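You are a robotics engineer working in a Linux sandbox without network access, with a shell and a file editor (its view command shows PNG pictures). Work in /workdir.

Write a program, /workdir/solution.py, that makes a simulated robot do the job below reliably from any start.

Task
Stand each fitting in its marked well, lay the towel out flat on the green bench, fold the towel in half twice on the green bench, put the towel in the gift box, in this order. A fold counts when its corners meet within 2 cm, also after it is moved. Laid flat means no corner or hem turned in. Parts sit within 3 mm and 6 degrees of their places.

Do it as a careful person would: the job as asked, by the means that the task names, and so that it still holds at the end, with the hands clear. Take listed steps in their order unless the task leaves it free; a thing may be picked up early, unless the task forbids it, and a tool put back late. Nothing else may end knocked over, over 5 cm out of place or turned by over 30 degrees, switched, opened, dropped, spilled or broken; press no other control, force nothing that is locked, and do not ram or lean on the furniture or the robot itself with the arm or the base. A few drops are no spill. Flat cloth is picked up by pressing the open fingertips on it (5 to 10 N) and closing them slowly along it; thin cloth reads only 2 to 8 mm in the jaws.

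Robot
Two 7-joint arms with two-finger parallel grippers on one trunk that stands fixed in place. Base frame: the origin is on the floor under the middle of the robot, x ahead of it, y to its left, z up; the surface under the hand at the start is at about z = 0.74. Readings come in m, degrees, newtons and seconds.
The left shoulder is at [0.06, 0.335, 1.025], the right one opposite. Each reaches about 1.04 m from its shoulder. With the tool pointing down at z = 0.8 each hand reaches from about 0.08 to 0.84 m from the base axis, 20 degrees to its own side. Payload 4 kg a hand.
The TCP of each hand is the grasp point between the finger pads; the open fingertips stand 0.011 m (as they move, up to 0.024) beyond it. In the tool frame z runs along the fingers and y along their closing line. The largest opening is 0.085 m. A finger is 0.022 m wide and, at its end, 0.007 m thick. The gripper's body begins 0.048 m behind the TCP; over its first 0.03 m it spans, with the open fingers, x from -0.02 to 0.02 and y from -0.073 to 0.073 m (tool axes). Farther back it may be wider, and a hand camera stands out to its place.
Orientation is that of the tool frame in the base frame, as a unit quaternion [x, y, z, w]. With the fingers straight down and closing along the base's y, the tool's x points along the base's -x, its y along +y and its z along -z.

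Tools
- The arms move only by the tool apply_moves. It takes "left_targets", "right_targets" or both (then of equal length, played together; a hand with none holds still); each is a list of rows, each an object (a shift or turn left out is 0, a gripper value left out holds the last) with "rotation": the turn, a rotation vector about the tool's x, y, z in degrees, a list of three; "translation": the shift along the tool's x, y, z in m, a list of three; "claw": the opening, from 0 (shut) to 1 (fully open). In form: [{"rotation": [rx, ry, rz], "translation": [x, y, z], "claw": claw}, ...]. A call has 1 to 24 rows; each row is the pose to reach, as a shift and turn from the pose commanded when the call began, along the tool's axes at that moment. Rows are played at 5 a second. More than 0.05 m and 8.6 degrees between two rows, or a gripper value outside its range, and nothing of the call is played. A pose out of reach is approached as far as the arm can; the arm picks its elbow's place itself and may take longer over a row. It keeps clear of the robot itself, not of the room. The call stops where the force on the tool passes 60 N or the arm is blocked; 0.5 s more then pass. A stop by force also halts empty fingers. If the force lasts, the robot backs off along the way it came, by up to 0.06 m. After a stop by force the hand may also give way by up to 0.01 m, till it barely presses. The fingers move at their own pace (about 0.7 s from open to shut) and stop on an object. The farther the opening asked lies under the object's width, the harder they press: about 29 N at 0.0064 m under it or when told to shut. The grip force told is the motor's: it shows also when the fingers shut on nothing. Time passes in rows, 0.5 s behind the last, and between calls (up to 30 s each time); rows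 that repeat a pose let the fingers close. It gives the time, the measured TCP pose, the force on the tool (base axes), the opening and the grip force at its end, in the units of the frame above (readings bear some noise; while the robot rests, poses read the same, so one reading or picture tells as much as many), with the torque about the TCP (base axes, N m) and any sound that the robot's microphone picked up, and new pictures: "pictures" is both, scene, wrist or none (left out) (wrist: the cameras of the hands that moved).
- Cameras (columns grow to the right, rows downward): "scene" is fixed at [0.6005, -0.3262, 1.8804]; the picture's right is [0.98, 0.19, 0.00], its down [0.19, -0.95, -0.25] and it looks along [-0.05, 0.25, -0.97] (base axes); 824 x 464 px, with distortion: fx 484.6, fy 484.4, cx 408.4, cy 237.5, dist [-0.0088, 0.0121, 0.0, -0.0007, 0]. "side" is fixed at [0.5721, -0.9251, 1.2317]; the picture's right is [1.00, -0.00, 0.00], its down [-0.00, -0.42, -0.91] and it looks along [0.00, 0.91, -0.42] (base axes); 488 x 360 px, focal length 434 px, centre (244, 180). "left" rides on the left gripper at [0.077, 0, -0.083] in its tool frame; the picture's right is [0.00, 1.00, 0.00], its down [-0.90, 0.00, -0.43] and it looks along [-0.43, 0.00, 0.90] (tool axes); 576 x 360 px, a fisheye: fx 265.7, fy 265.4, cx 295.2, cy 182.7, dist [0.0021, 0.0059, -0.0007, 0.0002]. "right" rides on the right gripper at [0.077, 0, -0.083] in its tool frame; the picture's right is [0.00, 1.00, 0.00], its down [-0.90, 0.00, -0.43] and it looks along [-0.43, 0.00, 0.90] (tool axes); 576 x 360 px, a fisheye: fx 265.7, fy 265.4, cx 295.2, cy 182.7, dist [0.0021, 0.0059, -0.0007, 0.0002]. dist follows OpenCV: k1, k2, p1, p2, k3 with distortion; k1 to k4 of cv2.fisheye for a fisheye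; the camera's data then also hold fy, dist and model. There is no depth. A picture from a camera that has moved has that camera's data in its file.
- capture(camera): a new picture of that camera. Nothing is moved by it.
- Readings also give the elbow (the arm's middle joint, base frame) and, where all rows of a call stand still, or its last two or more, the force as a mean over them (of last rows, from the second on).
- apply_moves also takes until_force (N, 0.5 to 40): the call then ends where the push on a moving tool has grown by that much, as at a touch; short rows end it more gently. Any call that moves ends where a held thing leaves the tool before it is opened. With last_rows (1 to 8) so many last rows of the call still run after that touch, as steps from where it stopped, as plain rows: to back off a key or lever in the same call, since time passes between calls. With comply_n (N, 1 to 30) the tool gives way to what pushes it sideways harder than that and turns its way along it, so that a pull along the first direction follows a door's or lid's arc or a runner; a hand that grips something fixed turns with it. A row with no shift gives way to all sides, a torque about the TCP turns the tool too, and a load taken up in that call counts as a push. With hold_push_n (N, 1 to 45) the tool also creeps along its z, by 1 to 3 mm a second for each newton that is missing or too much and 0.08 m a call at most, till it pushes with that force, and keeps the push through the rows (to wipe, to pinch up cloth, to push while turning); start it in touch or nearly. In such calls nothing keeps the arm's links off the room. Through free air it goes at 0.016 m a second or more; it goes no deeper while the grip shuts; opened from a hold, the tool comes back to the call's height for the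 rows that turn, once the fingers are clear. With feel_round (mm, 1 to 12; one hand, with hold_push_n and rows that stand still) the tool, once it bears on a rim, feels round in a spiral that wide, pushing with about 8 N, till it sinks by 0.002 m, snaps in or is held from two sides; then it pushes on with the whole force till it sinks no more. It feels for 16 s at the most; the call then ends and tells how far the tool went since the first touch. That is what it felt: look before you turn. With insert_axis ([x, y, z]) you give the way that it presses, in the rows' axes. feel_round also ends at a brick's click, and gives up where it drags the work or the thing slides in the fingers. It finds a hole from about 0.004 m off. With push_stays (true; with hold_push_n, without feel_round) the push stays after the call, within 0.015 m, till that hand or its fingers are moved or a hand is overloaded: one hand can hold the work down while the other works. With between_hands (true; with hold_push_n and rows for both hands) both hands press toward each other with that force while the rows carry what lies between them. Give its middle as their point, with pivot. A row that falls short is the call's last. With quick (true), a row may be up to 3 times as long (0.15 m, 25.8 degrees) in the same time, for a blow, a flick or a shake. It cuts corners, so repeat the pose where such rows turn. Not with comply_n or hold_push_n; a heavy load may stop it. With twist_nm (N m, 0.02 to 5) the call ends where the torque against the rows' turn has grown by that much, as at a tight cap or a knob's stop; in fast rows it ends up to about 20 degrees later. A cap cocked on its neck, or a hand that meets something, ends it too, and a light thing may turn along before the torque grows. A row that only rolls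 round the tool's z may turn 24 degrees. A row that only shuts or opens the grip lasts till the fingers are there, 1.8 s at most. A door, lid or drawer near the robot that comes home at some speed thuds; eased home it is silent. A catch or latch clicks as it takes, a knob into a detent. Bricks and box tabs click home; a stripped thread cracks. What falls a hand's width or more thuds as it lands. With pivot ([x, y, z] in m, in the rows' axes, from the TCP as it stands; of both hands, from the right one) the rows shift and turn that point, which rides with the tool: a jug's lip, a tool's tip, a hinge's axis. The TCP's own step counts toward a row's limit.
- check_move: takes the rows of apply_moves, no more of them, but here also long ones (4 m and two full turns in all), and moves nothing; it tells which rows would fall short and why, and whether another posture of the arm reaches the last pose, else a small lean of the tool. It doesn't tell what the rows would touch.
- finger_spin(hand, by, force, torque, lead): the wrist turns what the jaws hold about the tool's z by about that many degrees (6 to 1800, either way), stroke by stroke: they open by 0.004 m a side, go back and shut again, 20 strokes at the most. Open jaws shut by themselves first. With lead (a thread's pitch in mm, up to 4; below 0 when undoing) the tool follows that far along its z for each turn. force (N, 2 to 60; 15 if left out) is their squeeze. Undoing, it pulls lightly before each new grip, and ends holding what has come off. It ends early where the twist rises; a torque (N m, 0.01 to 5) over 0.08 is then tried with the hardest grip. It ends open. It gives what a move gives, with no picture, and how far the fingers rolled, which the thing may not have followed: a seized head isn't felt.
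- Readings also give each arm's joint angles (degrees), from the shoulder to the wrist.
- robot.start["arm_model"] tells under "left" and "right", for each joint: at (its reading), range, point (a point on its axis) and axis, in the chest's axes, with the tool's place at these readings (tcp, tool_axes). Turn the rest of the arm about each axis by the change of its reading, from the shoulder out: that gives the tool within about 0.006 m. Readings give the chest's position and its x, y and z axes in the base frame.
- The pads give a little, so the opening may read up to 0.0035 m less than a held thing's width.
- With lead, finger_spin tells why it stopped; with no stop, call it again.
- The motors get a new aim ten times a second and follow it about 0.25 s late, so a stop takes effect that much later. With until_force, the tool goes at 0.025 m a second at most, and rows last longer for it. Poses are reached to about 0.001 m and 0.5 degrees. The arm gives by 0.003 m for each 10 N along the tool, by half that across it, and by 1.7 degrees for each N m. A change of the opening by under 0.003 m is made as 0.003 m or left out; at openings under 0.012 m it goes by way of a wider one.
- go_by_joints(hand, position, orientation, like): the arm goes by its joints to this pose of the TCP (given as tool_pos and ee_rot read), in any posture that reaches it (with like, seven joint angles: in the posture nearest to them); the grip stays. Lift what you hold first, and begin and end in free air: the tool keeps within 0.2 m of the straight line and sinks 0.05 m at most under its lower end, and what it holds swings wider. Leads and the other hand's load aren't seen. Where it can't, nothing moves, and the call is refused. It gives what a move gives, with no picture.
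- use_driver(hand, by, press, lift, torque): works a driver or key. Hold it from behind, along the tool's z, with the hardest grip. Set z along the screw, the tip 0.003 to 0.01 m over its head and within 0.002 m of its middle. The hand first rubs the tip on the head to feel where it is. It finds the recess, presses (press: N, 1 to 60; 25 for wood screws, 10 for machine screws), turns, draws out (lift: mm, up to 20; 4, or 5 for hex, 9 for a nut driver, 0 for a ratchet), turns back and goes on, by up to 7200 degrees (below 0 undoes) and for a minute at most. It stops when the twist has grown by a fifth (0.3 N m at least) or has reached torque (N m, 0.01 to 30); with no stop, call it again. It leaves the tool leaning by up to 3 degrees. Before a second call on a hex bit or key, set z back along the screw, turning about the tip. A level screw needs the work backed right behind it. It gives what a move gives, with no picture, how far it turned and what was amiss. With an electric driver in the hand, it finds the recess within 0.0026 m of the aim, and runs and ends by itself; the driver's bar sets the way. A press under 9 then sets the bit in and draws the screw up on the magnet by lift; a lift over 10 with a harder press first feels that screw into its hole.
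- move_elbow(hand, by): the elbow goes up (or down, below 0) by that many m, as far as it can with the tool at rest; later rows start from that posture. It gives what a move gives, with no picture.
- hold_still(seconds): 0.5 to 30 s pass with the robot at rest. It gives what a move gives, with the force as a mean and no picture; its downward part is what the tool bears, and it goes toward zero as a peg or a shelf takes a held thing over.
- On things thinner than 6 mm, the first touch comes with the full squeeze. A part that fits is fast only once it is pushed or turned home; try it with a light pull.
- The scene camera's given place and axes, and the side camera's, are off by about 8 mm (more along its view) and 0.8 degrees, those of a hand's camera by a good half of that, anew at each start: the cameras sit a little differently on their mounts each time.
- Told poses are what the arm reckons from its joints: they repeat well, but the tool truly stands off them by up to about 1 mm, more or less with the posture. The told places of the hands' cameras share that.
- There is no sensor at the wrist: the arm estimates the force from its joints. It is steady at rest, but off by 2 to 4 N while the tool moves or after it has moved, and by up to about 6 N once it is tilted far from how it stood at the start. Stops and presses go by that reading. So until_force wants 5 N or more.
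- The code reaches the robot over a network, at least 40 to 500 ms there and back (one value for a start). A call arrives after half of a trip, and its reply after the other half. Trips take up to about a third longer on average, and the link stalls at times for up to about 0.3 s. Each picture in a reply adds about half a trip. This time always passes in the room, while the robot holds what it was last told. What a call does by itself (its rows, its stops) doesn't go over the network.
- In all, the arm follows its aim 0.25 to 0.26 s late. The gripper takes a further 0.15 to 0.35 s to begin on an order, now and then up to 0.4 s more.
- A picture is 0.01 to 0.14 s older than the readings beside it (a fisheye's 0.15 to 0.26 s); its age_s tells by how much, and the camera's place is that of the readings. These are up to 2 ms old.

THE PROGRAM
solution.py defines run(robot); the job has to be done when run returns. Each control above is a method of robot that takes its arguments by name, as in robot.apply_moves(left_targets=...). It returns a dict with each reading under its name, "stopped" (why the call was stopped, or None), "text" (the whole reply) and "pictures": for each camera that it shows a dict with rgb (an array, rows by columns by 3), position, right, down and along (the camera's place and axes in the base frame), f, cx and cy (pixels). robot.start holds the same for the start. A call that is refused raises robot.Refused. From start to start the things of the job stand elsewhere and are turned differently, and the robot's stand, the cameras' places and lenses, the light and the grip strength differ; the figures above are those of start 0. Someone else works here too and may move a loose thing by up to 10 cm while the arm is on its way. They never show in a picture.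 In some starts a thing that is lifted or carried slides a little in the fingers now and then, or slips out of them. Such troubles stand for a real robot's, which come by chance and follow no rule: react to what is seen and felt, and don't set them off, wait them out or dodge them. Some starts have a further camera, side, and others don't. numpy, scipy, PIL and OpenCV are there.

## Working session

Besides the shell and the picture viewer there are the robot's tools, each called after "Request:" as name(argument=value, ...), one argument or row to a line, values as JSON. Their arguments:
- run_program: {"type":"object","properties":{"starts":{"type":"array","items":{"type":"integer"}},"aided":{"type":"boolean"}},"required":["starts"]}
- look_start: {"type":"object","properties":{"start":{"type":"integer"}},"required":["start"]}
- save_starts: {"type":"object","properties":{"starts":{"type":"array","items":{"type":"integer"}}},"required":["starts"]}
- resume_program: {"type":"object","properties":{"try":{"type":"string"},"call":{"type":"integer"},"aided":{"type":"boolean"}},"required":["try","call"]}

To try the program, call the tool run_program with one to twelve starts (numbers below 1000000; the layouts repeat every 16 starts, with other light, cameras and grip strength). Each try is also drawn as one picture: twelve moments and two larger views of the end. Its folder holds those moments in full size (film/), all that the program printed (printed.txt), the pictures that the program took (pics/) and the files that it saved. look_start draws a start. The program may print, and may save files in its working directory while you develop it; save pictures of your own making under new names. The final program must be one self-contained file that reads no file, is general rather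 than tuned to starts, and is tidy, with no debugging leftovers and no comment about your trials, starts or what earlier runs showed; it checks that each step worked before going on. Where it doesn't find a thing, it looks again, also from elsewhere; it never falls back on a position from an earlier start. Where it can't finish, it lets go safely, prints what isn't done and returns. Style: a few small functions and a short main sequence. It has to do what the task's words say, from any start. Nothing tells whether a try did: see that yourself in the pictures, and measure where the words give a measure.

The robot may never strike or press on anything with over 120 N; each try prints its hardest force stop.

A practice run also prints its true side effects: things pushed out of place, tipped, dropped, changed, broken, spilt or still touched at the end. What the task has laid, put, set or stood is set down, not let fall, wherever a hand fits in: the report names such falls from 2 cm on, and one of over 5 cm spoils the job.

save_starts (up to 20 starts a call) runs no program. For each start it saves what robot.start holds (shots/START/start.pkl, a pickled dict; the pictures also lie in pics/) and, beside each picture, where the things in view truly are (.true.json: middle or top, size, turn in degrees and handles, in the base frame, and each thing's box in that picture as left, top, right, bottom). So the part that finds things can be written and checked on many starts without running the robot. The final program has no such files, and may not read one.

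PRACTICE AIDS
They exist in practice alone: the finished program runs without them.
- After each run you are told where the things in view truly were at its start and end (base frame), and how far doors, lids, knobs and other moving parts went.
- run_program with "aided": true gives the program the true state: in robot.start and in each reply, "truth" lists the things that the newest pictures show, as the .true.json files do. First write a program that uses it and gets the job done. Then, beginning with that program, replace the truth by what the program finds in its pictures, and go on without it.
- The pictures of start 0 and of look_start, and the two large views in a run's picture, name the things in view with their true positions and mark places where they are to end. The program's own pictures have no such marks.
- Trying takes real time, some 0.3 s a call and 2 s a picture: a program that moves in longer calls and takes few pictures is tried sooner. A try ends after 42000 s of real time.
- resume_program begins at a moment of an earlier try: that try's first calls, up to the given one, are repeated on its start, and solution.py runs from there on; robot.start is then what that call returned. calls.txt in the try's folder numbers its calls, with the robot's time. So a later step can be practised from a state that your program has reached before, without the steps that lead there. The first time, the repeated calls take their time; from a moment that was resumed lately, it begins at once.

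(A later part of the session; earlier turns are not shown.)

```bash
cd /workdir; cat dev/p1_core.py dev/p2_box.py
```

```text
"""Pack the gift box: fittings into their wells, then the towel laid flat, folded twice and put in.

A pose is an array (x, y, z, heading, tilt, roll): the TCP, the direction of the hand's camera side,
the lean of the fingers toward that side, and their lean along the closing line (m and degrees).
"""
import collections
import contextlib
import itertools

import cv2
import numpy as np
from scipy import ndimage
from scipy.optimize import least_squares
from scipy.spatial.transform import Rotation

HANDS = ("left", "right")
OTHER = {"left": "right", "right": "left"}
OPEN = 0.085
FINGERTIP = 0.023
CAMERA = np.array([0.077, 0.0, -0.083])
BENCH_Z = 0.74
NOTHING = np.array([[9.0, 0, 0, 0]])
HAND_BALLS = np.array([(0, 0, 0, 0.025), (0, 0.04, -0.04, 0.033), (0, -0.04, -0.04, 0.033), (0, 0, -0.09, 0.045),
                       (0, 0, -0.16, 0.048), (0, 0, -0.23, 0.05), (0.077, 0, -0.09, 0.04)])


class Failed(Exception):
    """The job can't be finished."""


class Mishap(Exception):
    """A step went wrong and has to be begun again."""


# ---------------------------------------------------------------- geometry

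def norm(v):
    return np.linalg.norm(v, axis=-1)


def unit(v):
    return np.asarray(v, float) / norm(v)


def cross(a, b):
    return a[..., 0] * b[..., 1] - a[..., 1] * b[..., 0]


def along(degrees):
    return np.stack([np.cos(np.radians(degrees)), np.sin(np.radians(degrees))], -1)


def bearing(v):
    return np.degrees(np.arctan2(v[1], v[0]))


def wrap(degrees, period=360):
    return (degrees + period / 2) % period - period / 2


def raised(xy, z):
    return np.concatenate([xy, np.broadcast_to(z, xy.shape[:-1])[..., None]], -1)


def axes_of(pose):
    turn = Rotation.from_euler("ZYX", [pose[3], -pose[4], pose[5]], degrees=True)
    return turn.as_matrix() * [1, -1, -1]


def pose_at(xy, z, heading=0.0, tilt=0.0, roll=0.0, point=(0, 0, FINGERTIP)):
    """The pose that brings a point of the tool, by default the fingertips, to a place."""
    pose = np.array([xy[0], xy[1], z, heading, tilt, roll], float)
    pose[:3] -= axes_of(pose) @ point
    return pose


def shifted(pose, xy=(0, 0), z=0.0):
    return pose + np.array([xy[0], xy[1], z, 0, 0, 0])


def fill_in(tracks, step, turn=8.0):
    """Even steps through the poses of one or two hands (hand, pose, 6), without the first pose."""
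    parts = []
    for a, b in zip(tracks.swapaxes(0, 1), tracks.swapaxes(0, 1)[1:]):
        count = max(norm((b - a)[:, :3]).max() / step, np.abs(b - a)[:, 3:].sum(1).max() / turn, 1)
        parts.extend(np.linspace(a, b, int(np.ceil(count)) + 1)[1:])
    return np.array(parts).swapaxes(0, 1)


# ---------------------------------------------------------------- arms

class Arm:
    """Kinematics of one arm, to foresee its joint limits and its distance from walls and the other arm."""

    def __init__(self, start, hand):
        model, chest = start["arm_model"][hand], np.array(start["chest position"])
        self.side = 1 if hand == "left" else -1
        self.at, self.limits = np.radians(model["at"]), np.radians(model["range"])
        self.points, self.axes = np.array(model["point"]) + chest, np.array(model["axis"])
        self.tcp, self.tool = np.array(model["tcp"]) + chest, np.array(model["tool_axes"]).T
        self.walls, self.other = np.array([9.0, 9.0]), None

    def azimuth(self, xy):
        return bearing(np.asarray(xy)[:2] - self.points[1, :2])

    def forward(self, q):
        turn, shift, points, axes = np.eye(3), np.zeros(3), [], []
        own_turns = Rotation.from_rotvec(self.axes * (q - self.at)[:, None]).as_matrix()
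        for point, axis, own in zip(self.points, self.axes, own_turns):
            points.append(turn @ point + shift)
            axes.append(turn @ axis)
            turn, shift = turn @ own, shift + turn @ (point - own @ point)
        return turn @ self.tcp + shift, turn @ self.tool, np.array(points), np.array(axes)

    def solve(self, q, pose, elbow=None):
        """Joints for a pose by the least motion from q, or with the elbow's swivel given."""
        goal = axes_of(pose)
        for _ in range(30):
            tcp, tool, points, axes = self.forward(q)
            miss = np.r_[pose[:3] - tcp, Rotation.from_matrix(goal @ tool.T).as_rotvec()]
            jacobian = np.vstack([np.cross(axes, tcp - points).T, axes.T])
            if elbow is not None:
                miss = np.r_[miss, 0.2 * (elbow - q[2])]
                jacobian = np.vstack([jacobian, 0.2 * np.eye(7)[2]])
            if norm(miss) < 0.002:
                return q
            step = jacobian.T @ np.linalg.solve(jacobian @ jacobian.T + 1e-4 * np.eye(len(miss)), miss)
            q = q + step * min(1, 0.4 / np.abs(step).max())
        return None

    def posture(self, pose):
        """Joints for a pose with the elbow up and a little inward."""
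        azimuth = self.azimuth(pose)
        seed = np.radians([-self.side * azimuth, 30, 0, 90, 0, 60, self.side * (azimuth - pose[3])])
        return self.solve(seed, pose, elbow=0.1 + 0.1 * self.side)

    def balls(self, q):
        """Balls (x, y, z, radius) that cover the arm; the first seven are its links."""
        tcp, tool, points, _ = self.forward(q)
        links = np.vstack([np.linspace(*points[[1, 3]], 5)[2:], np.linspace(*points[[3, 5]], 5)[1:]])
        return np.vstack([np.c_[links, np.full(7, 0.06)], np.c_[tcp + HAND_BALLS[:, :3] @ tool.T, HAND_BALLS[:, 3]]])

    def clearance(self, q, other):
        own = self.balls(q)
        apart = norm(own[:, None, :3] - other[:, :3]) - own[:, 3:] - other[:, 3]
        return min(apart.min(), (self.walls - own[:, :2] - own[:, 3:]).min(), own[:7, 2].min() - BENCH_Z - 0.11)

    def slack(self, q, other=None):
        """The room left to joint limits and obstacles, in m (a degree counts as 4 mm)."""
        if q is None:
            return -1.0
        joints = min((q - self.limits[:, 0]).min(), (self.limits[:, 1] - q).min(), (q[3] - 0.25) / 2)
        return min(np.degrees(joints) * 0.004, self.clearance(q, self.other if other is None else other))

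    def rehearse(self, poses, q=None):
        """The least slack on the way through some poses, and the joints at the end."""
        q = self.posture(poses[0]) if q is None else q
        least = self.slack(q)
        for pose in fill_in(np.array([[poses[0], *poses]]), 0.06, 15)[0]:
            if q is None or least < -0.05:
                return min(least, -0.05), None
            q = self.solve(q, pose)
            least = min(least, self.slack(q))
        return least, q

    def first_fit(self, ways, enough=0.02):
        """The first of some lists of poses that leaves enough slack, else the one that leaves most."""
        tried = []
        for way in ways:
            tried.append((self.rehearse(way)[0], way))
            if tried[-1][0] >= enough:
                break
        return max(tried, key=lambda entry: entry[0])


class Rig:
    """The robot, moved by poses in the base frame."""

    def __init__(self, robot):
        self.robot = robot
        self.arms = {hand: Arm(robot.start, hand) for hand in HANDS}
        self.heading = {"left": -180.0, "right": 180.0}
        self.camera_fix = {hand: np.zeros(6) for hand in HANDS}
        self.note(robot.start)

    def note(self, reply):
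        self.reply = reply
        for hand, arm in self.arms.items():
            self.arms[OTHER[hand]].other = arm.balls(self.joints(hand))

    def pose(self, hand):
        turn = Rotation.from_quat(self.reply[hand + "_ee_rot"]).as_matrix() * [1, -1, -1]
        heading, tilt, roll = Rotation.from_matrix(turn).as_euler("ZYX", degrees=True)
        self.heading[hand] += wrap(heading - self.heading[hand])
        return np.r_[self.reply[hand + "_tool_pos"], self.heading[hand], -tilt, roll]

    def tip(self, hand):
        pose = self.pose(hand)
        return pose[:3] + axes_of(pose)[:, 2] * FINGERTIP

    def width(self, hand):
        return self.reply[hand + "_width"]

    def joints(self, hand):
        return np.radians(self.reply[hand + "_joint angles"])

    def tracks(self, ways, step):
        return fill_in(np.array([np.vstack([self.pose(hand), ways[hand]]) for hand in ways]), step)

    def rehearse(self, ways, measure=Arm.slack):
        """The least slack, or clearance, at the start and on the way of some hands that move together."""
        joints, least = {hand: self.joints(hand) for hand in HANDS}, []
        for poses in [(), *self.tracks(ways, 0.04).swapaxes(0, 1)]:
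            joints.update({hand: self.arms[hand].solve(joints[hand], pose) for hand, pose in zip(ways, poses)})
            if any(q is None for q in joints.values()):
                return least[0], -1.0
            least.append(min(measure(self.arms[hand], joints[hand], self.arms[OTHER[hand]].balls(joints[OTHER[hand]]))
                             for hand in ways))
        return least[0], min(least)

    def move(self, ways, grip=None, step=0.04, rest=0, ease=False, **options):
        """Takes each hand through its poses, with one opening or one per row; tells why it stopped."""
        first, least = self.rehearse(ways, Arm.clearance)
        if least < min(first - 0.003, -0.005):
            raise Mishap("a move would leave an arm no room")
        origins = {hand: self.pose(hand) for hand in ways}
        tracks = self.tracks(ways, step)
        if ease:
            padded = np.concatenate([np.array([*origins.values()])[:, None]] * 5 + [tracks] + [tracks[:, -1:]] * 5, 1)
            tracks = np.lib.stride_tricks.sliding_window_view(padded, 6, axis=1).mean(-1)
        tracks = np.concatenate([tracks] + [tracks[:, -1:]] * rest, 1)
        for first in range(0, tracks.shape[1], 24):
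            targets = {}
            for hand, track in zip(ways, tracks):
                origin = track[first - 1] if first else origins[hand]
                rows = [self.row(origin, pose) for pose in track[first:first + 24]]
                if grip is not None:
                    openings = np.atleast_1d(grip)
                    for index, row in enumerate(rows, first):
                        row["claw"] = float(openings[min(index, len(openings) - 1)] / OPEN)
                targets[hand + "_targets"] = rows
                self.heading[hand] = track[first + len(rows) // 2, 3]
            self.note(self.robot.apply_moves(**targets, **options))
            if self.reply["stopped"]:
                break
        return self.reply["stopped"]

    @staticmethod
    def row(origin, pose):
        back = axes_of(origin).T
        return {"translation": (back @ (pose - origin)[:3]).tolist(),
                "rotation": Rotation.from_matrix(back @ axes_of(pose)).as_rotvec(degrees=True).tolist()}

    def stay(self, hands, grip=None, rows=1, **options):
        return self.move({hand: self.pose(hand) for hand in hands}, grip, rest=rows - 1, **options)

    def lift(self, hands, by, grip=None, step=0.03):
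        return self.move({hand: shifted(self.pose(hand), z=by) for hand in hands}, grip, step)

    def travel(self, hand, goal, then=(), grip=None):
        """Takes an empty hand to a pose, arriving in a posture that suits the poses that follow."""
        arm, here = self.arms[hand], self.pose(hand)
        needed = min(0.01, arm.slack(self.joints(hand)) - 0.003)
        aside = shifted((here + goal) / 2, (0, 0.12 * arm.side))
        for route in ([goal], [aside, goal], [shifted(aside, (-0.12, 0), 0.05), goal]):
            slack, q = arm.rehearse([here, *route], self.joints(hand))
            if slack > needed:
                if self.move({hand: route}, grip):
                    raise Mishap("a hand was stopped on its way")
                if abs(q[2]) > 0.6 or arm.rehearse([goal, *then], q)[0] < 0.015:
                    self.set_posture(hand, goal)
                return
        if grip is not None and abs(grip - self.width(hand)) > 0.004:
            self.stay([hand], grip)
        for pose in [here, *fill_in(np.array([[here, goal]]), 0.25, 70)[0]]:
            self.set_posture(hand, pose)
        if norm(self.pose(hand)[:3] - goal[:3]) > 0.004:
            self.move({hand: goal})

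    def set_posture(self, hand, pose):
        """Goes to a pose by the joints, into the arm's usual posture, if there is room for that."""
        arm, now = self.arms[hand], self.joints(hand)
        q = arm.posture(pose)
        if arm.slack(q) < 0 or np.abs(q - now).max() < 0.15:
            return
        if min(arm.clearance(between, arm.other) for between in np.linspace(now, q, 12)[1:]) > 0.005:
            with contextlib.suppress(self.robot.Refused):
                self.note(self.robot.go_by_joints(
                    hand=hand, position=pose[:3].tolist(), like=np.degrees(q).tolist(),
                    orientation=Rotation.from_matrix(axes_of(pose)).as_quat().tolist()))
                self.heading[hand] = pose[3]

    def raise_elbows(self, hands):
        for hand in hands:
            if abs(self.joints(hand)[2]) > 0.2:
                self.note(self.robot.move_elbow(hand=hand, by=0.15))

    def park(self, hand):
        goal = pose_at((0.34, 0.36), 1.08) if hand == "left" else pose_at((0.42, -0.36), 1.05, 0, 10)
        if norm(self.pose(hand) - goal) > 2 or norm(self.pose(hand)[:3] - goal[:3]) > 0.02:
            self.travel(hand, goal, grip=OPEN)

    def look(self, hand):
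        """A picture from a hand's camera, once the hand has come to rest."""
        self.stay([hand], pictures="wrist")
        return View(hand, self.reply["pictures"][hand], self.pose(hand), self.camera_fix[hand])

    def look_at(self, hand, xy, distance, turn=0.0, tilts=(25, 15, 35, 5, 45, -5, 55, -15)):
        """Brings a hand's camera to face a place on the bench and takes a picture."""
        arm = self.arms[hand]
        focus = CAMERA + distance * np.array([-0.37, 0, 0.93])
        ways = ([pose_at(xy, BENCH_Z, arm.azimuth(xy) + turn + extra, tilt, point=focus)]
                for extra in (0, -35, 35) for tilt in tilts)
        self.travel(hand, arm.first_fit(ways)[1][0], grip=OPEN)
        return self.look(hand)


# ---------------------------------------------------------------- pictures

class View:
    """A picture from a hand's fisheye camera, with a correction of the camera's told place."""

    def __init__(self, hand, picture, pose, fix):
        self.hand, self.picture, self.pose, self.rgb = hand, picture, pose, picture["rgb"]
        told = np.array([picture["right"], picture["down"], picture["along"]]).T
        self.position = picture["position"] + told @ fix[:3]
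        self.axes = told @ Rotation.from_rotvec(fix[3:]).as_matrix()
        self.focal = np.array([picture["f"], picture["fy"]])
        self.centre = np.array([picture["cx"], picture["cy"]])
        self.angles = np.linspace(0, 2, 400)
        self.radii = self.angles * np.polyval([*picture["dist"][::-1], 1], self.angles ** 2)

    def corrected(self, fix):
        return View(self.hand, self.picture, self.pose, fix)

    def pixels(self, xy, z):
        seen = (raised(xy, z) - self.position) @ self.axes
        off = norm(seen[..., :2]) + 1e-9
        radius = np.interp(np.arctan2(off, seen[..., 2]), self.angles, self.radii)
        return seen[..., :2] * (radius / off)[..., None] * self.focal + self.centre

    def ground(self, pixels, z):
        flat = (pixels - self.centre) / self.focal
        off = norm(flat)[..., None] + 1e-9
        angle = np.interp(off, self.radii, self.angles)
        rays = np.concatenate([flat / off * np.sin(angle), np.cos(angle)], -1) @ self.axes.T
        return self.position[:2] + rays[..., :2] * (z - self.position[2]) / rays[..., 2:]

    def colours(self, xy, z):
        where = self.pixels(xy, z).astype(np.float32)
        return cv2.remap(self.rgb.astype(np.float32), where[..., 0], where[..., 1], cv2.INTER_LINEAR)

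    def tints(self, xy, z):
        """Greenness, warmth and brightness at some places, as log ratios to those of the bench."""
        picture = tints_of(self.rgb[::4, ::4]).reshape(3, -1)
        plain = picture[:, (picture[2] > 3.5) & (picture[1] < 0.6)]
        greenest = plain[0] > np.percentile(plain[0], 92) - 0.04
        return tints_of(self.colours(xy, z)) - np.median(plain[:, greenest], axis=1)[:, None, None]

    def sees(self, xy, z):
        """Which places are in the picture and not behind the open fingers."""
        off = self.pixels(xy, z) - self.centre
        size = np.array(self.rgb.shape[1::-1])
        inside = (np.abs(off + self.centre - size / 2) < size / 2 - 3).all(-1) & (norm(off / self.focal) < 1.02)
        tool = axes_of(self.pose)
        eye = (self.position - self.pose[:3]) @ tool
        rays = (raised(xy, z) - self.position) @ tool
        front = eye + rays * ((eye[0] - 0.013) / np.maximum(-rays[..., :1], 1e-6))
        side, depth = np.abs(front[..., 1]), front[..., 2]
        hidden = (depth < 0.017) & (side > 0.027) & (side < 0.07 - np.minimum(depth, 0)) | (depth < -0.042)
        return inside & ~hidden


class Grid:
    """A raster of places seen from above: rows run along x, columns along y."""

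    def __init__(self, low, high, cell):
        self.low, self.cell = np.array(low, float), cell
        self.xy = np.stack(np.meshgrid(*[np.arange(a, b, cell) for a, b in zip(low, high)], indexing="ij"), -1)

    def place(self, index):
        return self.low + np.asarray(index) * self.cell


def largest(mask):
    labels, count = ndimage.label(mask)
    return labels == 1 + np.argmax(np.bincount(labels.ravel())[1:]) if count else mask


def tints_of(rgb):
    red, green, blue = np.moveaxis(np.log(cv2.GaussianBlur(rgb.astype(np.float32), (0, 0), 0.8) + 8), -1, 0)
    return np.array([green - 0.7 * red - 0.3 * blue, red - blue, green])


def edge_ring(view, centre, radius, z, signal, inward, outward):
    """Pixels where a signal falls most steeply on rays that cross a circle."""
    rays, steps = along(np.arange(0, 360, 7.5)), np.arange(radius - inward, radius + outward, 0.0002)
    places = centre + rays[:, None] * steps[None, :, None]
    slope = ndimage.gaussian_filter1d(signal(view.colours(places, z)), 3.5, axis=1, order=1)
    steepest = slope.argmin(1)
    found = places[np.arange(len(rays)), steepest][(steepest > 2) & (steepest < len(steps) - 3)]
    return view.pixels(found, z)


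# ---------------------------------------------------------------- bench and box

WELL_X = np.array([-0.093, -0.033, 0.027, 0.085])
WELL_Y = -0.094
WELL_RADII = np.array([0.0198, 0.0228, 0.0183, 0.0183])
WELL_KINDS = ("plug", "strainer", "hook", "hook")
FLOOR_Z, INSERT_Z, RIM_Z = BENCH_Z + 0.004, BENCH_Z + 0.014, BENCH_Z + 0.035
BOX_HALF = np.array([0.125, 0.131])
COMPARTMENT, COMPARTMENT_HALF = np.array([0.0, 0.0375]), np.array([0.121, 0.0895])
MOUNT_PLAY = np.repeat([0.005, 0.008], 3)


def on_box(box, xy):
    """Places given in the frame of a box (x, y, yaw), in the base frame."""
    return box[:2] + np.asarray(xy) @ along(np.array([box[2], box[2] + 90]))


def from_box(box, xy):
    return (xy - box[:2]) @ along(np.array([box[2], box[2] + 90])).T


def in_box(box, xy, margin=0.0):
    return (np.abs(from_box(box, xy)) < BOX_HALF + margin).all(-1)


def in_compartment(box, xy, margin=0.0):
    return (np.abs(from_box(box, xy) - COMPARTMENT) < COMPARTMENT_HALF + margin).all(-1)


def wells_of(box):
    return on_box(box, np.c_[WELL_X, np.full(4, WELL_Y)])


def find_bench(views):
    """The low and high corner of the green top."""
    grid = Grid((0.05, -0.7), (1.15, 0.8), 0.004)
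    seen = np.array([view.sees(grid.xy, BENCH_Z) for view in views])
    green = np.array([view.tints(grid.xy, BENCH_Z)[0] > -0.05 for view in views])
    top = largest(ndimage.binary_opening((green & seen).sum(0) > seen.sum(0) * 0.5, iterations=2))
    if top.sum() * grid.cell ** 2 < 0.2:
        raise Failed("the green bench isn't in sight")
    spans = []
    for other in (1, 0):
        across = seen.any(0) & (top.sum(1 - other, keepdims=True) * grid.cell > 0.2)
        spans.append(np.flatnonzero(top.sum(other) > 0.4 * across.sum(other) + 5)[[0, -1]])
    return grid.place(np.transpose(spans))


def box_pattern(cell):
    """How the box looks from above: a light floor beside a dark insert with wells and labels."""
    x, y = np.moveaxis(Grid((-0.118, -0.124), (0.119, 0.125), cell).xy, -1, 0)
    pattern = (y > -0.059).astype(np.float32)
    for well_x, radius in zip(WELL_X, WELL_RADII):
        pattern[np.hypot(x - well_x, y - WELL_Y) < radius - 0.001] = 0.8
        pattern[(np.abs(x - well_x - radius - 0.007) < 0.004) & (np.abs(y - WELL_Y) < 0.02)] = 0.4
    return pattern - cv2.GaussianBlur(pattern, (0, 0), 8)


def find_box(view, near, within=0.13):
    """The box (x, y, yaw) near a guess of it, or None."""
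    own = Grid(-BOX_HALF - within, BOX_HALF + within, 0.002)
    pattern, best = box_pattern(own.cell), (0.45, None)
    for yaw in near[2] + np.arange(-18, 19, 3):
        frame = np.r_[near[:2], yaw]
        places = on_box(frame, own.xy)
        light = np.log(view.colours(places, INSERT_Z)[..., 0] + 10)
        seen = view.sees(places, INSERT_Z).astype(np.float32)
        level = cv2.GaussianBlur(light * seen, (0, 0), 8) / (cv2.GaussianBlur(seen, (0, 0), 8) + 1e-3)
        detail = (light - level) * seen
        energy = cv2.matchTemplate(detail ** 2, np.ones_like(pattern), cv2.TM_CCORR)
        match = cv2.matchTemplate(detail, pattern, cv2.TM_CCORR) / np.sqrt((energy + 30) * (pattern ** 2).sum())
        if match.max() > best[0]:
            corner = own.place(np.unravel_index(match.argmax(), match.shape))
            best = match.max(), np.r_[on_box(frame, corner + (0.118, 0.124)), yaw]
    return best[1]


def well_rim(view, centre, index):
    """Pixels round the light floor that shows in a well."""
    pixels = edge_ring(view, centre, WELL_RADII[index], FLOOR_Z + 0.005, lambda rgb: rgb[..., 0], 0.008, 0.005)
    return pixels[view.sees(view.ground(pixels, INSERT_Z), INSERT_Z)]


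def rim_misfit(view, pixels, centre, index):
    return np.maximum(*[norm(view.ground(pixels, z) - centre) for z in (FLOOR_Z, INSERT_Z)]) - WELL_RADII[index]


def calibrate(rig, box):
    """Corrects both hand cameras by looking at the wells from several sides; gives the box."""
    sightings = []
    for hand, turns in (("left", (45, -45)), ("right", (-80, 0, 80))):
        for turn in turns:
            view = rig.look_at(hand, wells_of(box).mean(0), 0.22, turn)
            seen = find_box(view, box, 0.03)
            if seen is not None:
                sightings.append((view, [well_rim(view, c, i) for i, c in enumerate(wells_of(seen))]))
        if hand == "left":
            rig.park(hand)

    if len(sightings) < 5:
        return None

    def errors(fixes, box, sways):
        views = [view.corrected(fixes[HANDS.index(view.hand)]) for view, _ in sightings]
        return np.concatenate([rim_misfit(view, rims[index], centre + sway, index)
                               for view, (_, rims), sway in zip(views, sightings, sways)
                               for index, centre in enumerate(wells_of(box))])

    def parts(guess):
        return guess[:12].reshape(2, 6), guess[12:15], guess[15:].reshape(5, 2)

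    def misfit(guess):
        fixes, _, sways = parts(guess)
        return np.r_[0.5 * np.tanh(errors(*parts(guess)) / 0.0006), (fixes / MOUNT_PLAY).ravel(), sways.ravel() / 0.0007]

    fixes, box, sways = parts(least_squares(misfit, np.r_[np.zeros(12), box, np.zeros(10)], x_scale="jac").x)
    if np.percentile(np.abs(errors(fixes, box, sways)), 75) > 0.001:
        return None
    rig.camera_fix = dict(zip(HANDS, fixes))
    return box


class Site:
    """The bench, the box, and the places where the towel is worked."""

    def __init__(self, bench, box):
        self.bench, self.box = bench, box

    @property
    def middle(self):
        return np.array([max(self.bench[0, 0] + 0.18, 0.47), min(self.box[1] + 0.37, self.bench[1, 1] - 0.26)])

    @property
    def hanging(self):
        return np.array([min(self.bench[1, 0] - 0.18, 0.66), self.middle[1] - 0.24])


def survey(rig):
    """Finds the bench and the box and calibrates the cameras."""
    rig.move({"left": pose_at((0.5, 0.22), 1.05, 0, 25), "right": pose_at((0.5, -0.18), 1.05, 0, 25)}, OPEN)
    views = [rig.look(hand) for hand in HANDS]
    bench = find_bench(views)
    for arm in rig.arms.values():
        arm.walls = bench[1]
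    for share in ((0.25, 0.25), (0.3, 0.45), (0.6, 0.3), (0.25, 0.25)):
        spot = bench[0] + share * (bench[1] - bench[0])
        views.append(rig.look_at("right", spot, 0.4))
        box = find_box(views[-1], np.r_[spot, 0], 0.2)
        if box is not None:
            rig.park("right")
            box = calibrate(rig, box)
        if box is not None:
            return Site(find_bench([view.corrected(rig.camera_fix[view.hand]) for view in views]), box)
    raise Failed("the gift box isn't found")


def follow_box(rig, site):
    """Looks whether the box has been moved, and notes its new place."""
    rig.park("left")
    for turn in (0, -50, 50):
        box = find_box(rig.look_at("right", site.box[:2], 0.36, turn), site.box)
        if box is not None:
            print('BOX', box, site.box)
            if norm(box[:2] - site.box[:2]) > 0.006 or abs(box[2] - site.box[2]) > 4:
                site.box = box
            return
    raise Failed("the gift box isn't found again")
```

```bash
cd /workdir; cat dev/p3_fit.py
```

```text
# ---------------------------------------------------------------- fittings

Shape = collections.namedtuple("Shape", "foot_radius foot_height grip_height dip profile")
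SHAPES = {
    "plug": Shape(0.019, 0.012, 0.028, 28, ((0, 19), (12, 19), (13, 5), (27, 5), (28, 8), (34, 8))),
    "strainer": Shape(0.022, 0.010, 0.029, 24, ((0, 22), (3, 22), (10, 14), (11, 5), (29, 5), (30, 7), (36, 7))),
    "hook": Shape(0.0175, 0.005, 0.032, 12, ((0, 17.5), (2, 17.5), (13, 7), (28, 7), (29, 11), (38, 11)))}
PAD = (0, 0, 0.017)
CARRY = 0.046


def unlike_top(greenness, warmth, light):
    """Where a picture shows neither the bench nor a shadow on it, and where it shows a hook's foot."""
    teal = (greenness > 0.12) & (warmth < -0.2)
    return (greenness < -0.06) | teal | (light < -1.0), teal


def find_fittings(view, site):
    """The kind and rough place of each fitting that is loose on the bench."""
    grid, z = Grid(site.bench[0] + 0.012, site.bench[1] - 0.012, 0.0015), BENCH_Z + 0.012
    greenness, warmth, light = view.tints(grid.xy, z)
    unseen = ndimage.binary_dilation(~view.sees(grid.xy, z), iterations=2)
    blocked = in_box(site.box, grid.xy, 0.003) | ndimage.binary_dilation(warmth > 0.6, iterations=4)
    blocked |= in_box(site.box, view.position[:2] + (grid.xy - view.position[:2])
                      * (view.position[2] - RIM_Z) / (view.position[2] - z), 0.003)
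    odd, teal = unlike_top(greenness, warmth, light)
    odd = ndimage.binary_fill_holes(ndimage.binary_closing(odd & ~blocked, iterations=2))
    labels, count = ndimage.label(ndimage.binary_opening(odd, iterations=4))
    found = []
    for blob in (labels == label for label in range(1, count + 1)):
        if 0.0004 < blob.sum() * grid.cell ** 2 < 0.004 and not unseen[blob].any():
            darkest, dark, brightest = np.percentile(light[blob], [10, 30, 95])
            if teal[blob].mean() > 0.08:
                found.append(("hook", (grid.xy[blob].mean(0) + grid.xy[blob & teal].mean(0)) / 2))
            elif darkest < -0.15 and brightest > darkest + 0.3:
                found.append(("plug" if dark < -0.62 else "strainer", grid.xy[blob].mean(0)))
    return found


def centre_of(view, kind, guess):
    """The exact middle of a fitting's round foot in a picture from above, or None."""
    z, radius = BENCH_Z + SHAPES[kind].foot_height, SHAPES[kind].foot_radius

    def unlike_bench(rgb):
        shade = np.log(rgb + 8) - np.log(rgb[:, -8:].mean(1, keepdims=True) + 8)
        return np.tanh(2 * np.abs(shade.mean(-1)) + 6 * norm(shade - shade.mean(-1, keepdims=True)))

    for span in (0.009, 0.005, 0.003):
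        edge = view.ground(edge_ring(view, guess, radius, z, unlike_bench, span, span + 0.002), z)
        if len(edge) < 20:
            return None
        fit = least_squares(lambda c: norm(edge - c[:2]) - c[2], np.r_[guess, radius], loss="cauchy", f_scale=0.0005)
        guess = fit.x[:2]
    return guess if abs(fit.x[2] - radius) < 0.0015 and np.median(np.abs(fit.fun)) < 0.0007 else None


def silhouette(kind, way, dip):
    """How a fitting looks from above, in mm round its head, the head dipping toward a bearing."""
    heights, radii = np.transpose(SHAPES[kind].profile)
    picture, (level, steep) = np.zeros((91, 91), np.uint8), along(dip)
    for height in np.arange(0, heights[-1] + 0.5, 0.5):
        radius = np.interp(height, heights, radii)
        middle = 45 + (height - heights[-1] + 4) * level * along(way)
        cv2.ellipse(picture, (tuple(middle[::-1]), (2 * radius, 2 * radius * steep + 1), -way), 1, -1)
    return picture.astype(np.float32)


def head_of(view, kind, guess):
    """The place of a tipped fitting's head and its bearing from the foot, or None if it stands."""
    grid = Grid(guess - 0.075, guess + 0.075, 0.001)
    odd = unlike_top(*view.tints(grid.xy, BENCH_Z + 0.013))[0] & (norm(grid.xy - guess) < 0.036)
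    fits = []
    for way, dip in [(0, 90)] + [(way, SHAPES[kind].dip) for way in range(0, 360, 6)]:
        match = cv2.matchTemplate(odd.astype(np.float32), silhouette(kind, way, dip), cv2.TM_CCOEFF_NORMED)
        fits.append((match.max(), dip, grid.place(np.unravel_index(match.argmax(), match.shape)) + 0.045, way))
    score, dip, head, way = max(fits, key=lambda fit: fit[0])
    print('HEAD', kind, score, fits[0][0], dip, head, way)
    return (head, way) if score > 0.55 and dip < 90 else None


def holding(kind, xy, foot_z, heading, tilt):
    """The pose in which the pads hold a fitting by its head."""
    return pose_at(xy, foot_z + SHAPES[kind].grip_height, heading, tilt, point=PAD)


def grip_head(rig, hand, pose):
    """Comes down round a fitting's head and closes on it; tells whether it is held."""
    rig.move({hand: shifted(pose, z=0.03)}, 0.042, rest=1)
    if rig.move({hand: pose}, step=0.005, until_force=8):
        return False
    rig.move({hand: pose})
    rig.stay([hand], [0.03, 0.02, 0.0], rows=3)
    return 0.007 < rig.width(hand) < 0.026


def draw_nearer(rig, hand, place):
    """Draws a tipped fitting over the bench toward the arm, turning it a little."""
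    arm = rig.arms[hand]
    azimuth = arm.azimuth(place)
    stations = ((0, 0.11, 0), (0, 0.012, 0), (0.05, 0.016, 30))
    above, down, nearer = arm.first_fit(
        [pose_at(place - back * along(azimuth), BENCH_Z + up, azimuth + turn, tilt, point=PAD) for back, up, turn in stations]
        for tilt in (10, 20, 30, 40))[1]
    rig.travel(hand, above, [down, nearer], 0.075)
    rig.move({hand: shifted(down, z=0.035)}, 0.075)
    if not rig.move({hand: down}, step=0.005, until_force=8):
        rig.stay([hand], [0.055, 0.035, 0.015], rows=4)
        rig.move({hand: nearer}, step=0.005, until_force=10)
    rig.stay([hand], 0.075)
    rig.lift([hand], 0.07)


def set_upright(rig, hand, kind, head, way):
    """Takes a tipped fitting by its head and tilts the hand till the foot is down."""
    arm = rig.arms[hand]
    azimuth = arm.azimuth(head)
    turns = [wrap(way - azimuth + extra) for extra in (0, 12, -12)]
    slack, (above, down, *swing, standing) = arm.first_fit(
        [*(pose_at(head, BENCH_Z + up, azimuth + turn, tilt, point=PAD) for up in (0.1, 0.012, 0.05)),
         *(holding(kind, head, BENCH_Z + up, azimuth + end, min(tilt + 80, 65)) for up in (0.018, 0.002))]
        for tilt in (-25, -12, 0) for turn in turns for end in (0, 45 * np.sign(turn)))
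    if slack < 0.005:
        draw_nearer(rig, hand, head - 0.01 * along(way))
        return
    rig.travel(hand, above, [down, *swing, standing], OPEN)
    if grip_head(rig, hand, down) and not rig.move({hand: swing}, step=0.015):
        rig.move({hand: standing}, step=0.003, until_force=6)
    rig.stay([hand], [0.03, 0.045], rows=2)
    rig.lift([hand], 0.07)


def round_box(box, place, well):
    """The stations of a way to a well that keeps a carried fitting over the bench, beside the box."""
    (x, y), (far, side) = from_box(box, place), BOX_HALF + 0.05
    corners = [(far, side)] * int(y > BOX_HALF[1] and x < far) + [(far, -side)] * int(y > -BOX_HALF[1])
    return on_box(box, corners + [(from_box(box, well)[0] - 0.02, -side)])


def plan_carry(rig, site, kind, place, well):
    """A hand and its poses: looking at the fitting, gripping, carrying, before the well, over it, in it."""
    def ways(arm):
        for swing in (0, -30, 30, -60, 60, -90, 90, -120, 120, -150, 150):
            for tilt in (25, 35, 15, 45):
                first, second = arm.azimuth(place), arm.azimuth(well) + swing
                stations = [place, *round_box(site.box, place, well), well - 0.05 * along(second), well]
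                headings = [*np.linspace(first, second, len(stations) - 2), second, second]
                yield [pose_at(place, BENCH_Z + 0.18, first, tilt, point=CAMERA),
                       holding(kind, place, BENCH_Z, first, tilt),
                       *(holding(kind, xy, BENCH_Z + CARRY, heading, tilt) for xy, heading in zip(stations, headings)),
                       holding(kind, well, FLOOR_Z, second, tilt)]

    plans = []
    for hand in ("right", "left"):
        rig.park(OTHER[hand])
        plans.append((*rig.arms[hand].first_fit(ways(rig.arms[hand])), hand))
        if plans[-1][0] >= 0.012:
            break
    slack, poses, hand = max(plans, key=lambda plan: plan[0])
    if slack < 0:
        raise Mishap(f"the {kind} is out of reach")
    return hand, poses


def pick_fitting(rig, site, kind, place, well):
    """Follows a fitting if it was moved, rights it if it tipped, and lifts it; gives the hand and its poses."""
    for _ in range(8):
        hand, poses = plan_carry(rig, site, kind, place, well)
        rig.park(OTHER[hand])
        rig.travel(hand, poses[0], poses[1:], OPEN)
        view = rig.look(hand)
        near = [xy for name, xy in find_fittings(view, site) if norm(xy - place) < (0.15 if name == kind else 0.02)]
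        if not near:
            break
        place = min(near, key=lambda xy: norm(xy - place))
        if norm(place - view.position[:2]) > 0.02:
            continue
        centre = centre_of(view, kind, place)
        if centre is not None:
            poses[1:3] = [holding(kind, centre, BENCH_Z + up, *poses[1][3:5]) for up in (0, CARRY)]
            if grip_head(rig, hand, poses[1]) and not rig.move({hand: poses[2]}, step=0.015):
                return hand, poses[1:]
            let_go(rig, hand)
        elif tipped := head_of(view, kind, place):
            set_upright(rig, hand, kind, *tipped)
        else:
            break
    raise Mishap(f"the {kind} wasn't picked up")


def let_go(rig, hand):
    rig.stay([hand], min(max(rig.width(hand) + 0.009, 0.02), OPEN))
    rig.lift([hand], 0.06)


def well_centre(view, box, index):
    """The middle of a well in a picture from above, or None."""
    centre = wells_of(box)[index]
    for _ in range(2):
        rim = well_rim(view, centre, index)
        if len(rim) < 20:
            return None
        fit = least_squares(lambda c: rim_misfit(view, rim, c, index), centre, loss="cauchy", f_scale=0.0004)
        centre = fit.x
    return centre if np.median(np.abs(fit.fun)) < 0.0006 else None


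def seat_fitting(rig, hand, seated):
    """Lowers a held fitting into its well; tells whether it went all the way down."""
    rig.move({hand: shifted(seated, z=0.013)}, step=0.015)
    rig.move({hand: shifted(seated, z=0.012)})
    rig.move({hand: shifted(seated, z=-0.002)}, step=0.002, until_force=6)
    return rig.pose(hand)[2] < seated[2] + 0.004 and rig.width(hand) > 0.007


def stand_fitting(rig, site, index, place):
    """Takes the fitting at a place to a well, or back to where it stood if it won't go in."""
    kind, well = WELL_KINDS[index], wells_of(site.box)[index]
    hand, (gripped, *route, over, seated) = pick_fitting(rig, site, kind, place, well)
    if not rig.move({hand: route}, step=0.03):
        centre = well_centre(rig.look(hand), site.box, index)
        print("well", None if centre is None else (centre - well) * 1000)
        if centre is not None and not rig.move({hand: shifted(over, centre - well)}, step=0.02):
            if seat_fitting(rig, hand, shifted(seated, centre - well)):
                let_go(rig, hand)
                return
    if rig.width(hand) > 0.007:
        rig.lift([hand], over[2] - rig.pose(hand)[2])
        if not rig.move({hand: [*route[::-1], shifted(gripped, z=0.012)]}, step=0.025):
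            rig.move({hand: shifted(gripped, z=-0.002)}, step=0.002, until_force=6)
    let_go(rig, hand)
    follow_box(rig, site)
    raise Mishap(f"the {kind} didn't get into its well")


def stand_fittings(rig, site):
    lookouts = itertools.cycle([("right", (0.68, 0.3)), ("right", (0.45, 0.1)), ("left", (0.6, 0.6)), ("left", (0.3, 0.6))])
    known = []
    for index, kind in enumerate(WELL_KINDS):
        for _ in range(20):
            which = [i for i, (name, _) in enumerate(known) if name == kind]
            try:
                if which:
                    stand_fitting(rig, site, index, known.pop(which[0])[1])
                    break
                hand, share = next(lookouts)
                rig.park(OTHER[hand])
                known = find_fittings(rig.look_at(hand, site.bench[0] + share * np.ptp(site.bench, axis=0), 0.36), site)
                print('KNOWN', known)
            except Mishap as mishap:
                print("MISHAP", mishap)
        else:
            raise Failed(f"the {kind} isn't in its well")
```

```bash
cd /workdir; cat dev/p4_see.py dev/p5_hold.py
```

```text
# ---------------------------------------------------------------- seeing the towel

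CLOTH_Z = BENCH_Z + 0.004
Corner = collections.namedtuple("Corner", "point edges angle clean")


class Outline:
    """The towel's outline, seen from above in one or more pictures."""

    def __init__(self, views, bench):
        self.grid = Grid(bench[0] - 0.02, bench[1], 0.0015)
        self.views = views
        cloth, bare = np.zeros((2, *self.grid.xy.shape[:2]), bool)
        for view in views:
            greenness, warmth, light = view.tints(self.grid.xy, CLOTH_Z)
            sees = view.sees(self.grid.xy, CLOTH_Z)
            cloth |= sees & (warmth > 0.7)
            bare |= sees & (warmth < 0.3) & (greenness > -0.08) & (light > -0.9)
        self.mask = ndimage.binary_fill_holes(largest(ndimage.binary_opening(cloth & ~bare, iterations=2)))
        self.area = self.mask.sum() * self.grid.cell ** 2
        self.bare = ndimage.binary_dilation(bare, iterations=5)
        self.line = self.trace() if self.area > 0.002 else np.zeros((0, 2))
        self.middle = self.grid.xy[self.mask].sum(0) / max(self.mask.sum(), 1)

    def trace(self):
        """Points round the outline, 2 mm apart and anticlockwise."""
        ring = max(cv2.findContours(self.mask.astype(np.uint8), cv2.RETR_EXTERNAL, cv2.CHAIN_APPROX_NONE)[0], key=len)
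        ring = ndimage.gaussian_filter1d(self.grid.place(ring[:, 0, ::-1]), 1.5, axis=0, mode="wrap")
        way = np.r_[0, np.cumsum(norm(np.diff(ring, axis=0)))]
        return np.stack([np.interp(np.arange(0, way[-1], 0.002), way, side) for side in ring.T], -1)

    def at(self, raster, xy):
        return ndimage.map_coordinates(raster, (np.atleast_2d(xy) - self.grid.low).T / self.grid.cell, order=0)

    def corners(self):
        """The outline's tips; a clean one is square and has straight edges."""
        ahead, behind = (np.roll(self.line, shift, 0) - self.line for shift in (-14, 14))
        angles = np.degrees(np.arctan2(cross(ahead, behind), (ahead * behind).sum(1))) % 360
        found = []
        for index in np.flatnonzero((angles < 135) & (angles == ndimage.minimum_filter1d(angles, 25, mode="wrap"))):
            sides = [self.line[(index + way * np.arange(4, 26)) % len(self.line)] for way in (1, -1)]
            edges = np.array([unit(side[11:].mean(0) - side[:11].mean(0)) for side in sides])
            angle = wrap(bearing(edges[1]) - bearing(edges[0]))
            wavy = max(np.std(cross(side, edge)) for side, edge in zip(sides, edges))
            point, clean = self.line[index], abs(angle - 90) < 17 and wavy < 0.0015
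            if clean:
                middles = [side.mean(0) for side in sides]
                point = middles[0] + edges[0] * cross(middles[1] - middles[0], edges[1]) / cross(*edges)
                clean = norm(point - self.line[index]) < 0.008
            if self.at(self.bare, self.line[index])[0]:
                found.append(Corner(point if clean else self.line[index], edges, angle, clean))
        return found

    def seam(self, start, way):
        """How plainly a hem shows that runs on over the cloth from a place."""
        lengths, offsets = np.arange(0.02, 0.1, 0.0015)[:, None, None], np.arange(-0.012, 0.012, 0.001)[:, None]
        strengths = []
        for view, turn in itertools.product(self.views, bearing(way) + np.arange(-12, 13, 1.5)):
            places = start + lengths * along(turn) + offsets * along(turn + 90)
            light = np.log(view.colours(places, CLOTH_Z + 0.003)[..., :2].sum(-1) + 16)
            detail = ndimage.gaussian_filter1d(light, 1.2, axis=1, order=2)
            strengths.append(np.abs(np.median(detail, axis=0))[5:-5].max() * view.sees(places, CLOTH_Z).all())
        return max(strengths)

    def rectangle(self):
        """The middle, the unit axes (short side, long side) and the size of the rectangle that fits best."""
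        turn = cv2.minAreaRect((self.line * 1000).astype(np.float32))[2]
        axes = along(np.array([turn, turn + 90]))
        axes = axes[np.argsort(np.ptp(self.line @ axes.T, axis=0))]
        own = self.line @ axes.T
        share = np.abs(own - (own.min(0) + own.max(0)) / 2) / np.ptp(own, axis=0)
        sides = np.array([[np.median(own[(share.argmax(1) == k) & (sign * (own[:, k] - own[:, k].mean()) > 0), k])
                           for k in (0, 1)] for sign in (-1, 1)])
        return sides.mean(0) @ axes, axes, sides[1] - sides[0]


def hanging_tips(view, under):
    """Rays (origin, point) to the low tips of the towel that hangs over a place."""
    grid = Grid((-0.2, BENCH_Z + 0.05), (0.2, 1.3), 0.0015)
    xy, z = under + grid.xy[..., :1] * along(bearing(under - view.position[:2]) + 90), grid.xy[..., 1]
    cloth = largest(ndimage.binary_opening(view.sees(xy, z) & (view.tints(xy, z)[1] > 0.42)))
    if cloth.any(0).sum() < 25:
        return []
    hem = np.where(cloth.any(1), cloth.argmax(1), len(z[0]))
    lows, count = ndimage.label((hem <= ndimage.minimum_filter1d(hem, 31) + 1) & (hem < hem.min() + 40))
    columns = [int(np.flatnonzero(lows == label).mean()) for label in range(1, count + 1)]
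    return [(view.position, np.r_[xy[column, 0], z[0, hem[column]]]) for column in columns]


def meeting(rays):
    """The place nearest to some rays (origin, point), and by how much it misses them."""
    across = [np.eye(3) - np.outer(unit(point - origin), unit(point - origin)) for origin, point in rays]
    place = np.linalg.solve(sum(across), sum(plane @ origin for plane, (origin, _) in zip(across, rays)))
    return place, max(norm(plane @ (place - origin)) for plane, (origin, _) in zip(across, rays))


# ---------------------------------------------------------------- handling the towel

TOWEL = np.array([0.27, 0.4])
HANG_Z = 1.39
SKIM = np.array([(1.45, 1.1), (1.0, 0.94), (0.6, 0.74), (0.28, 0.42), (0.08, 0.14), (0, 0)])
HIGH = np.array([(1.0, 2.2), (1.0, 1.0), (0, 0)])
OVER_RIM = np.array([(1.35, 1.27), (0.81, 0.84), (0.16, 0.24), (0, 0)])


def holds(rig, hands):
    return all(0.0012 < rig.width(hand) < 0.04 for hand in hands)


def reaching(arm, xy, z, heading, tilt=0.0):
    """A pose for the fingertips at a place, the fingers leaning outward as much as the arm needs."""
    outward, scored = along(arm.azimuth(xy) - heading), []
    for lean in (0, 10, -10, 20, -20, 30, 40, 50, 60, 70):
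        pose = pose_at(xy, z, heading, tilt + lean * outward[0], lean * outward[1])
        scored.append((min(arm.slack(arm.posture(pose), NOTHING), 0.06) - abs(lean) * 5e-4, pose))
    return max(scored, key=lambda entry: entry[0])[1]


def scan(rig, hand, site, centre, distance=0.42):
    """The towel's outline, from two pictures round a place."""
    return Outline([rig.look_at(hand, centre + (shift, 0), distance) for shift in (0.0, -0.3 * distance)], site.bench)


def pinch_pose(arm, xy, closing, heading=None, tilts=(0, 10, -10, 20, -20, 30, -30)):
    """A pose with both fingertips on the bench that closes along a direction."""
    wanted = arm.azimuth(xy) if heading is None else heading
    nearest = wanted + wrap(bearing(closing) + 90 - wanted, 180)
    headings = [nearest, nearest - np.sign(nearest - wanted) * 180][:1 + (heading is None)]
    ways = ([pose_at(xy, BENCH_Z + up, turn, tilt) for up in (0.11, 0.0)] for turn in headings for tilt in tilts)
    slack, way = arm.first_fit(ways, 0.03)
    if slack < 0:
        raise Mishap("the towel is out of reach")
    return way[1]


def pinch(rig, hand, pose, opening, drift, force=7, step=0.0):
    """Presses the open fingertips down and closes them along the cloth, the hand drifting meanwhile.

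    At the edge of a stack the hand leans, so that the finger behind slides a step lower, on the bench.
    """
    def stance(tip, share=0.0, up=0.0):
        lean = np.sign(drift @ along(pose[3] + 90)) * step / max(opening * (1 - share) + 0.007, 0.042)
        return pose_at(tip[:2] + share * drift, tip[2] + up, *pose[3:5], np.degrees(lean))

    aim = pose[:3] + axes_of(pose)[:, 2] * FINGERTIP
    rig.travel(hand, stance(aim, up=0.11), [stance(aim)], opening)
    rig.move({hand: stance(aim, up=0.035)}, opening, step=0.025, rest=1)
    rig.move({hand: stance(aim, up=-0.012)}, step=0.005, until_force=6)
    touch, shares = rig.tip(hand), np.r_[0, 0, np.linspace(0, 1, 9)]
    rig.move({hand: [stance(touch, share) for share in shares]}, opening * (1 - np.r_[shares[1:], 1]), hold_push_n=force)
    if rig.width(hand) > 0.03:
        rig.stay([hand], 0.0, hold_push_n=force)
    rig.move({hand: pose_at(rig.tip(hand), rig.tip(hand)[2] + 0.008, *pose[3:5])})
    if not holds(rig, [hand]):
        raise Mishap("the pinch took no cloth")


def carry(rig, ways, step=0.04, rest=0):
    if rig.rehearse(ways)[1] < 0.025:
        rig.raise_elbows(ways)
    if rig.move(ways, step=step, rest=rest, ease=True) or not holds(rig, ways):
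        raise Mishap("the towel left a hand")


def release(rig, hands, opening=0.04):
    rig.stay(hands, opening)
    rig.lift(hands, 0.09)


def unpinch(rig, hand, opening, drift, force=6):
    """Sets a pleat down and spreads it out again with the fingertips."""
    rig.move({hand: shifted(rig.pose(hand), z=-0.03)}, step=0.004, until_force=5)
    touch = rig.pose(hand)
    shares = np.linspace(0, 1, 9)[1:]
    rig.move({hand: [shifted(touch, share * np.array(drift)) for share in np.r_[0, shares]]},
             np.r_[0.006 + (opening - 0.006) * shares, opening], hold_push_n=force)
    rig.lift([hand], 0.06)


def hang(rig, site, hand):
    """Lifts the towel with one hand till it hangs free."""
    arm, tip = rig.arms[hand], rig.tip(hand)
    start, end = np.r_[tip[:2], max(tip[2], 1.05), rig.pose(hand)[3]], np.r_[site.hanging, HANG_Z, arm.azimuth(site.hanging)]
    stations = np.linspace(start, end, 4) if tip[2] < 1.05 else [end]
    carry(rig, {hand: [reaching(arm, station[:2], *station[2:]) for station in stations]})


def facing(arm, place, back=0.0, aside=0.0, tilt=80):
    """A pose with the fingers nearly level, for taking cloth that hangs at a place."""
    heading = arm.azimuth(place) + (45 if arm.side < 0 else -22)
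    xy = place[:2] - back * along(heading) - aside * arm.side * along(heading + 90)
    return pose_at(xy, place[2], heading, tilt, point=(0, 0, 0.008))


def find_lowest(rig, hand, guess):
    """The lowest tip of the hanging towel from two sides, or None."""
    rays, under = [], rig.tip(OTHER[hand])[:2]
    for aside, up in ((-0.045, 0.0), (0.045, 0.03)):
        rig.move({hand: facing(rig.arms[hand], guess + (0, 0, up), 0.12, aside)})
        rays.append(hanging_tips(rig.look(hand), guess[:2]))
    met = [meeting(pair) for pair in itertools.product(*rays)]
    print('LOWEST', [(p.round(3).tolist(), round(m * 1000)) for p, m in met])
    met = [(place[2] + 5 * miss, place) for place, miss in met if miss < 0.008 and norm(place[:2] - under) < 0.16]
    return min(met, key=lambda entry: entry[0])[1] if met else None


def take_lowest(rig, hand):
    """Takes the lowest tip of the towel that hangs from the other hand; gives the span between the hands."""
    arm, upper = rig.arms[hand], OTHER[hand]
    guess = np.r_[rig.tip(upper)[:2], 1.0]
    rig.travel(hand, facing(arm, guess, 0.12, -0.045), grip=OPEN)
    for attempt in range(6):
        tip = find_lowest(rig, hand, guess)
        if tip is None or tip[2] > 1.08:
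            if rig.tip(upper)[2] > 1.2:
                carry(rig, {upper: shifted(rig.pose(upper), z=-0.08)})
            continue
        settled, guess = norm(tip - guess) < 0.02 or attempt > 3, np.r_[tip[:2], max(tip[2], 0.88)]
        if settled:
            rig.move({hand: [facing(arm, guess + (0, 0, 0.022), back) for back in (0.07, 0)]}, step=0.02, rest=1)
            snap(rig)
            rig.stay([hand], 0.0)
            if holds(rig, [hand]):
                return norm(rig.tip(upper) - rig.tip(hand))
            rig.move({hand: facing(arm, guess, 0.12)}, OPEN)
    raise Mishap("the hanging corner wasn't caught")


def half_level(rig, lower, span):
    """Where the fingertips go to turn the cloth between an upper and a lower hand half way to level."""
    middle, slope = (rig.tip("left") + rig.tip("right")) / 2, 35 if lower == "right" else -35
    return {hand: middle + arm.side * span / 2 * np.r_[0, along(slope)] for hand, arm in rig.arms.items()}


def hand_over(rig, site, lower, span):
    """Brings both hands to one height, and lets the towel hang from the one that was the lower."""
    upper, places = OTHER[lower], half_level(rig, lower, 0.9 * span)
    level = {hand: np.r_[site.hanging + (0, arm.side * min(0.4 * span, 0.1)), 1.27] for hand, arm in rig.arms.items()}
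    carry(rig, {hand: [facing(arm, place[hand], tilt=65) for place in (places, level)] for hand, arm in rig.arms.items()})
    snap(rig)
    rig.stay([upper], OPEN)
    rig.raise_elbows([upper])
    rig.move({upper: [facing(rig.arms[upper], level[upper] - (0, 0, down), 0.1) for down in (0.03, 0.15)]})
    hang(rig, site, lower)


def lay(rig, ends, way, drop, headings, tilt=0.0, low=0.012, path=SKIM):
    """Lifts the towel till it hangs by a drop, and draws it out one way as the hands come down to their ends."""
    top = BENCH_Z + max(drop + 0.05, drop * path[0, 1])

    def poses(hand):
        arm, here, heading = rig.arms[hand], rig.tip(hand), rig.pose(hand)[3]
        start = ends[hand] - drop * path[0, 0] * way
        shift = start - here[:2]
        middle = here[:2] + shift / 2
        if len(ends) > 1:
            apart = here[:2] - rig.tip(OTHER[hand])[:2] + ends[hand] - ends[OTHER[hand]]
            middle += unit(apart) * (norm(ends["left"] - ends["right"]) / 2 - norm(apart) / 4)
        there = [(here[:2], top, heading)] if min(rig.tip(held)[2] for held in ends) < 0.85 else []
        there += [(middle, (max(here[2], top) + top) / 2, (heading + headings[hand]) / 2), (start, top, headings[hand])]
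        down = [(ends[hand] - drop * short * way, BENCH_Z + max(drop * up, low), headings[hand]) for short, up in path]
        return [[reaching(arm, *station, tilt) for station in leg] for leg in (there, down)]

    ways = {hand: poses(hand) for hand in ends}
    carry(rig, {hand: ways[hand][0] for hand in ends}, rest=2)
    snap(rig)
    carry(rig, {hand: ways[hand][1] for hand in ends}, step=0.03)
    snap(rig)


def lay_between(rig, end, way, drop, span=None, headings=None, line=90, **options):
    """Lays the towel toward a bearing with both hands, the line from right to left turned to another."""
    apart = (rig.tip("left") - rig.tip("right"))[:2]
    half = (span or norm(apart)) / 2 * along(line)
    headings = {**{hand: rig.pose(hand)[3] + wrap(line - bearing(apart)) for hand in HANDS}, **(headings or {})}
    lay(rig, {"left": end + half, "right": end - half}, along(way), drop, headings, **options)
```

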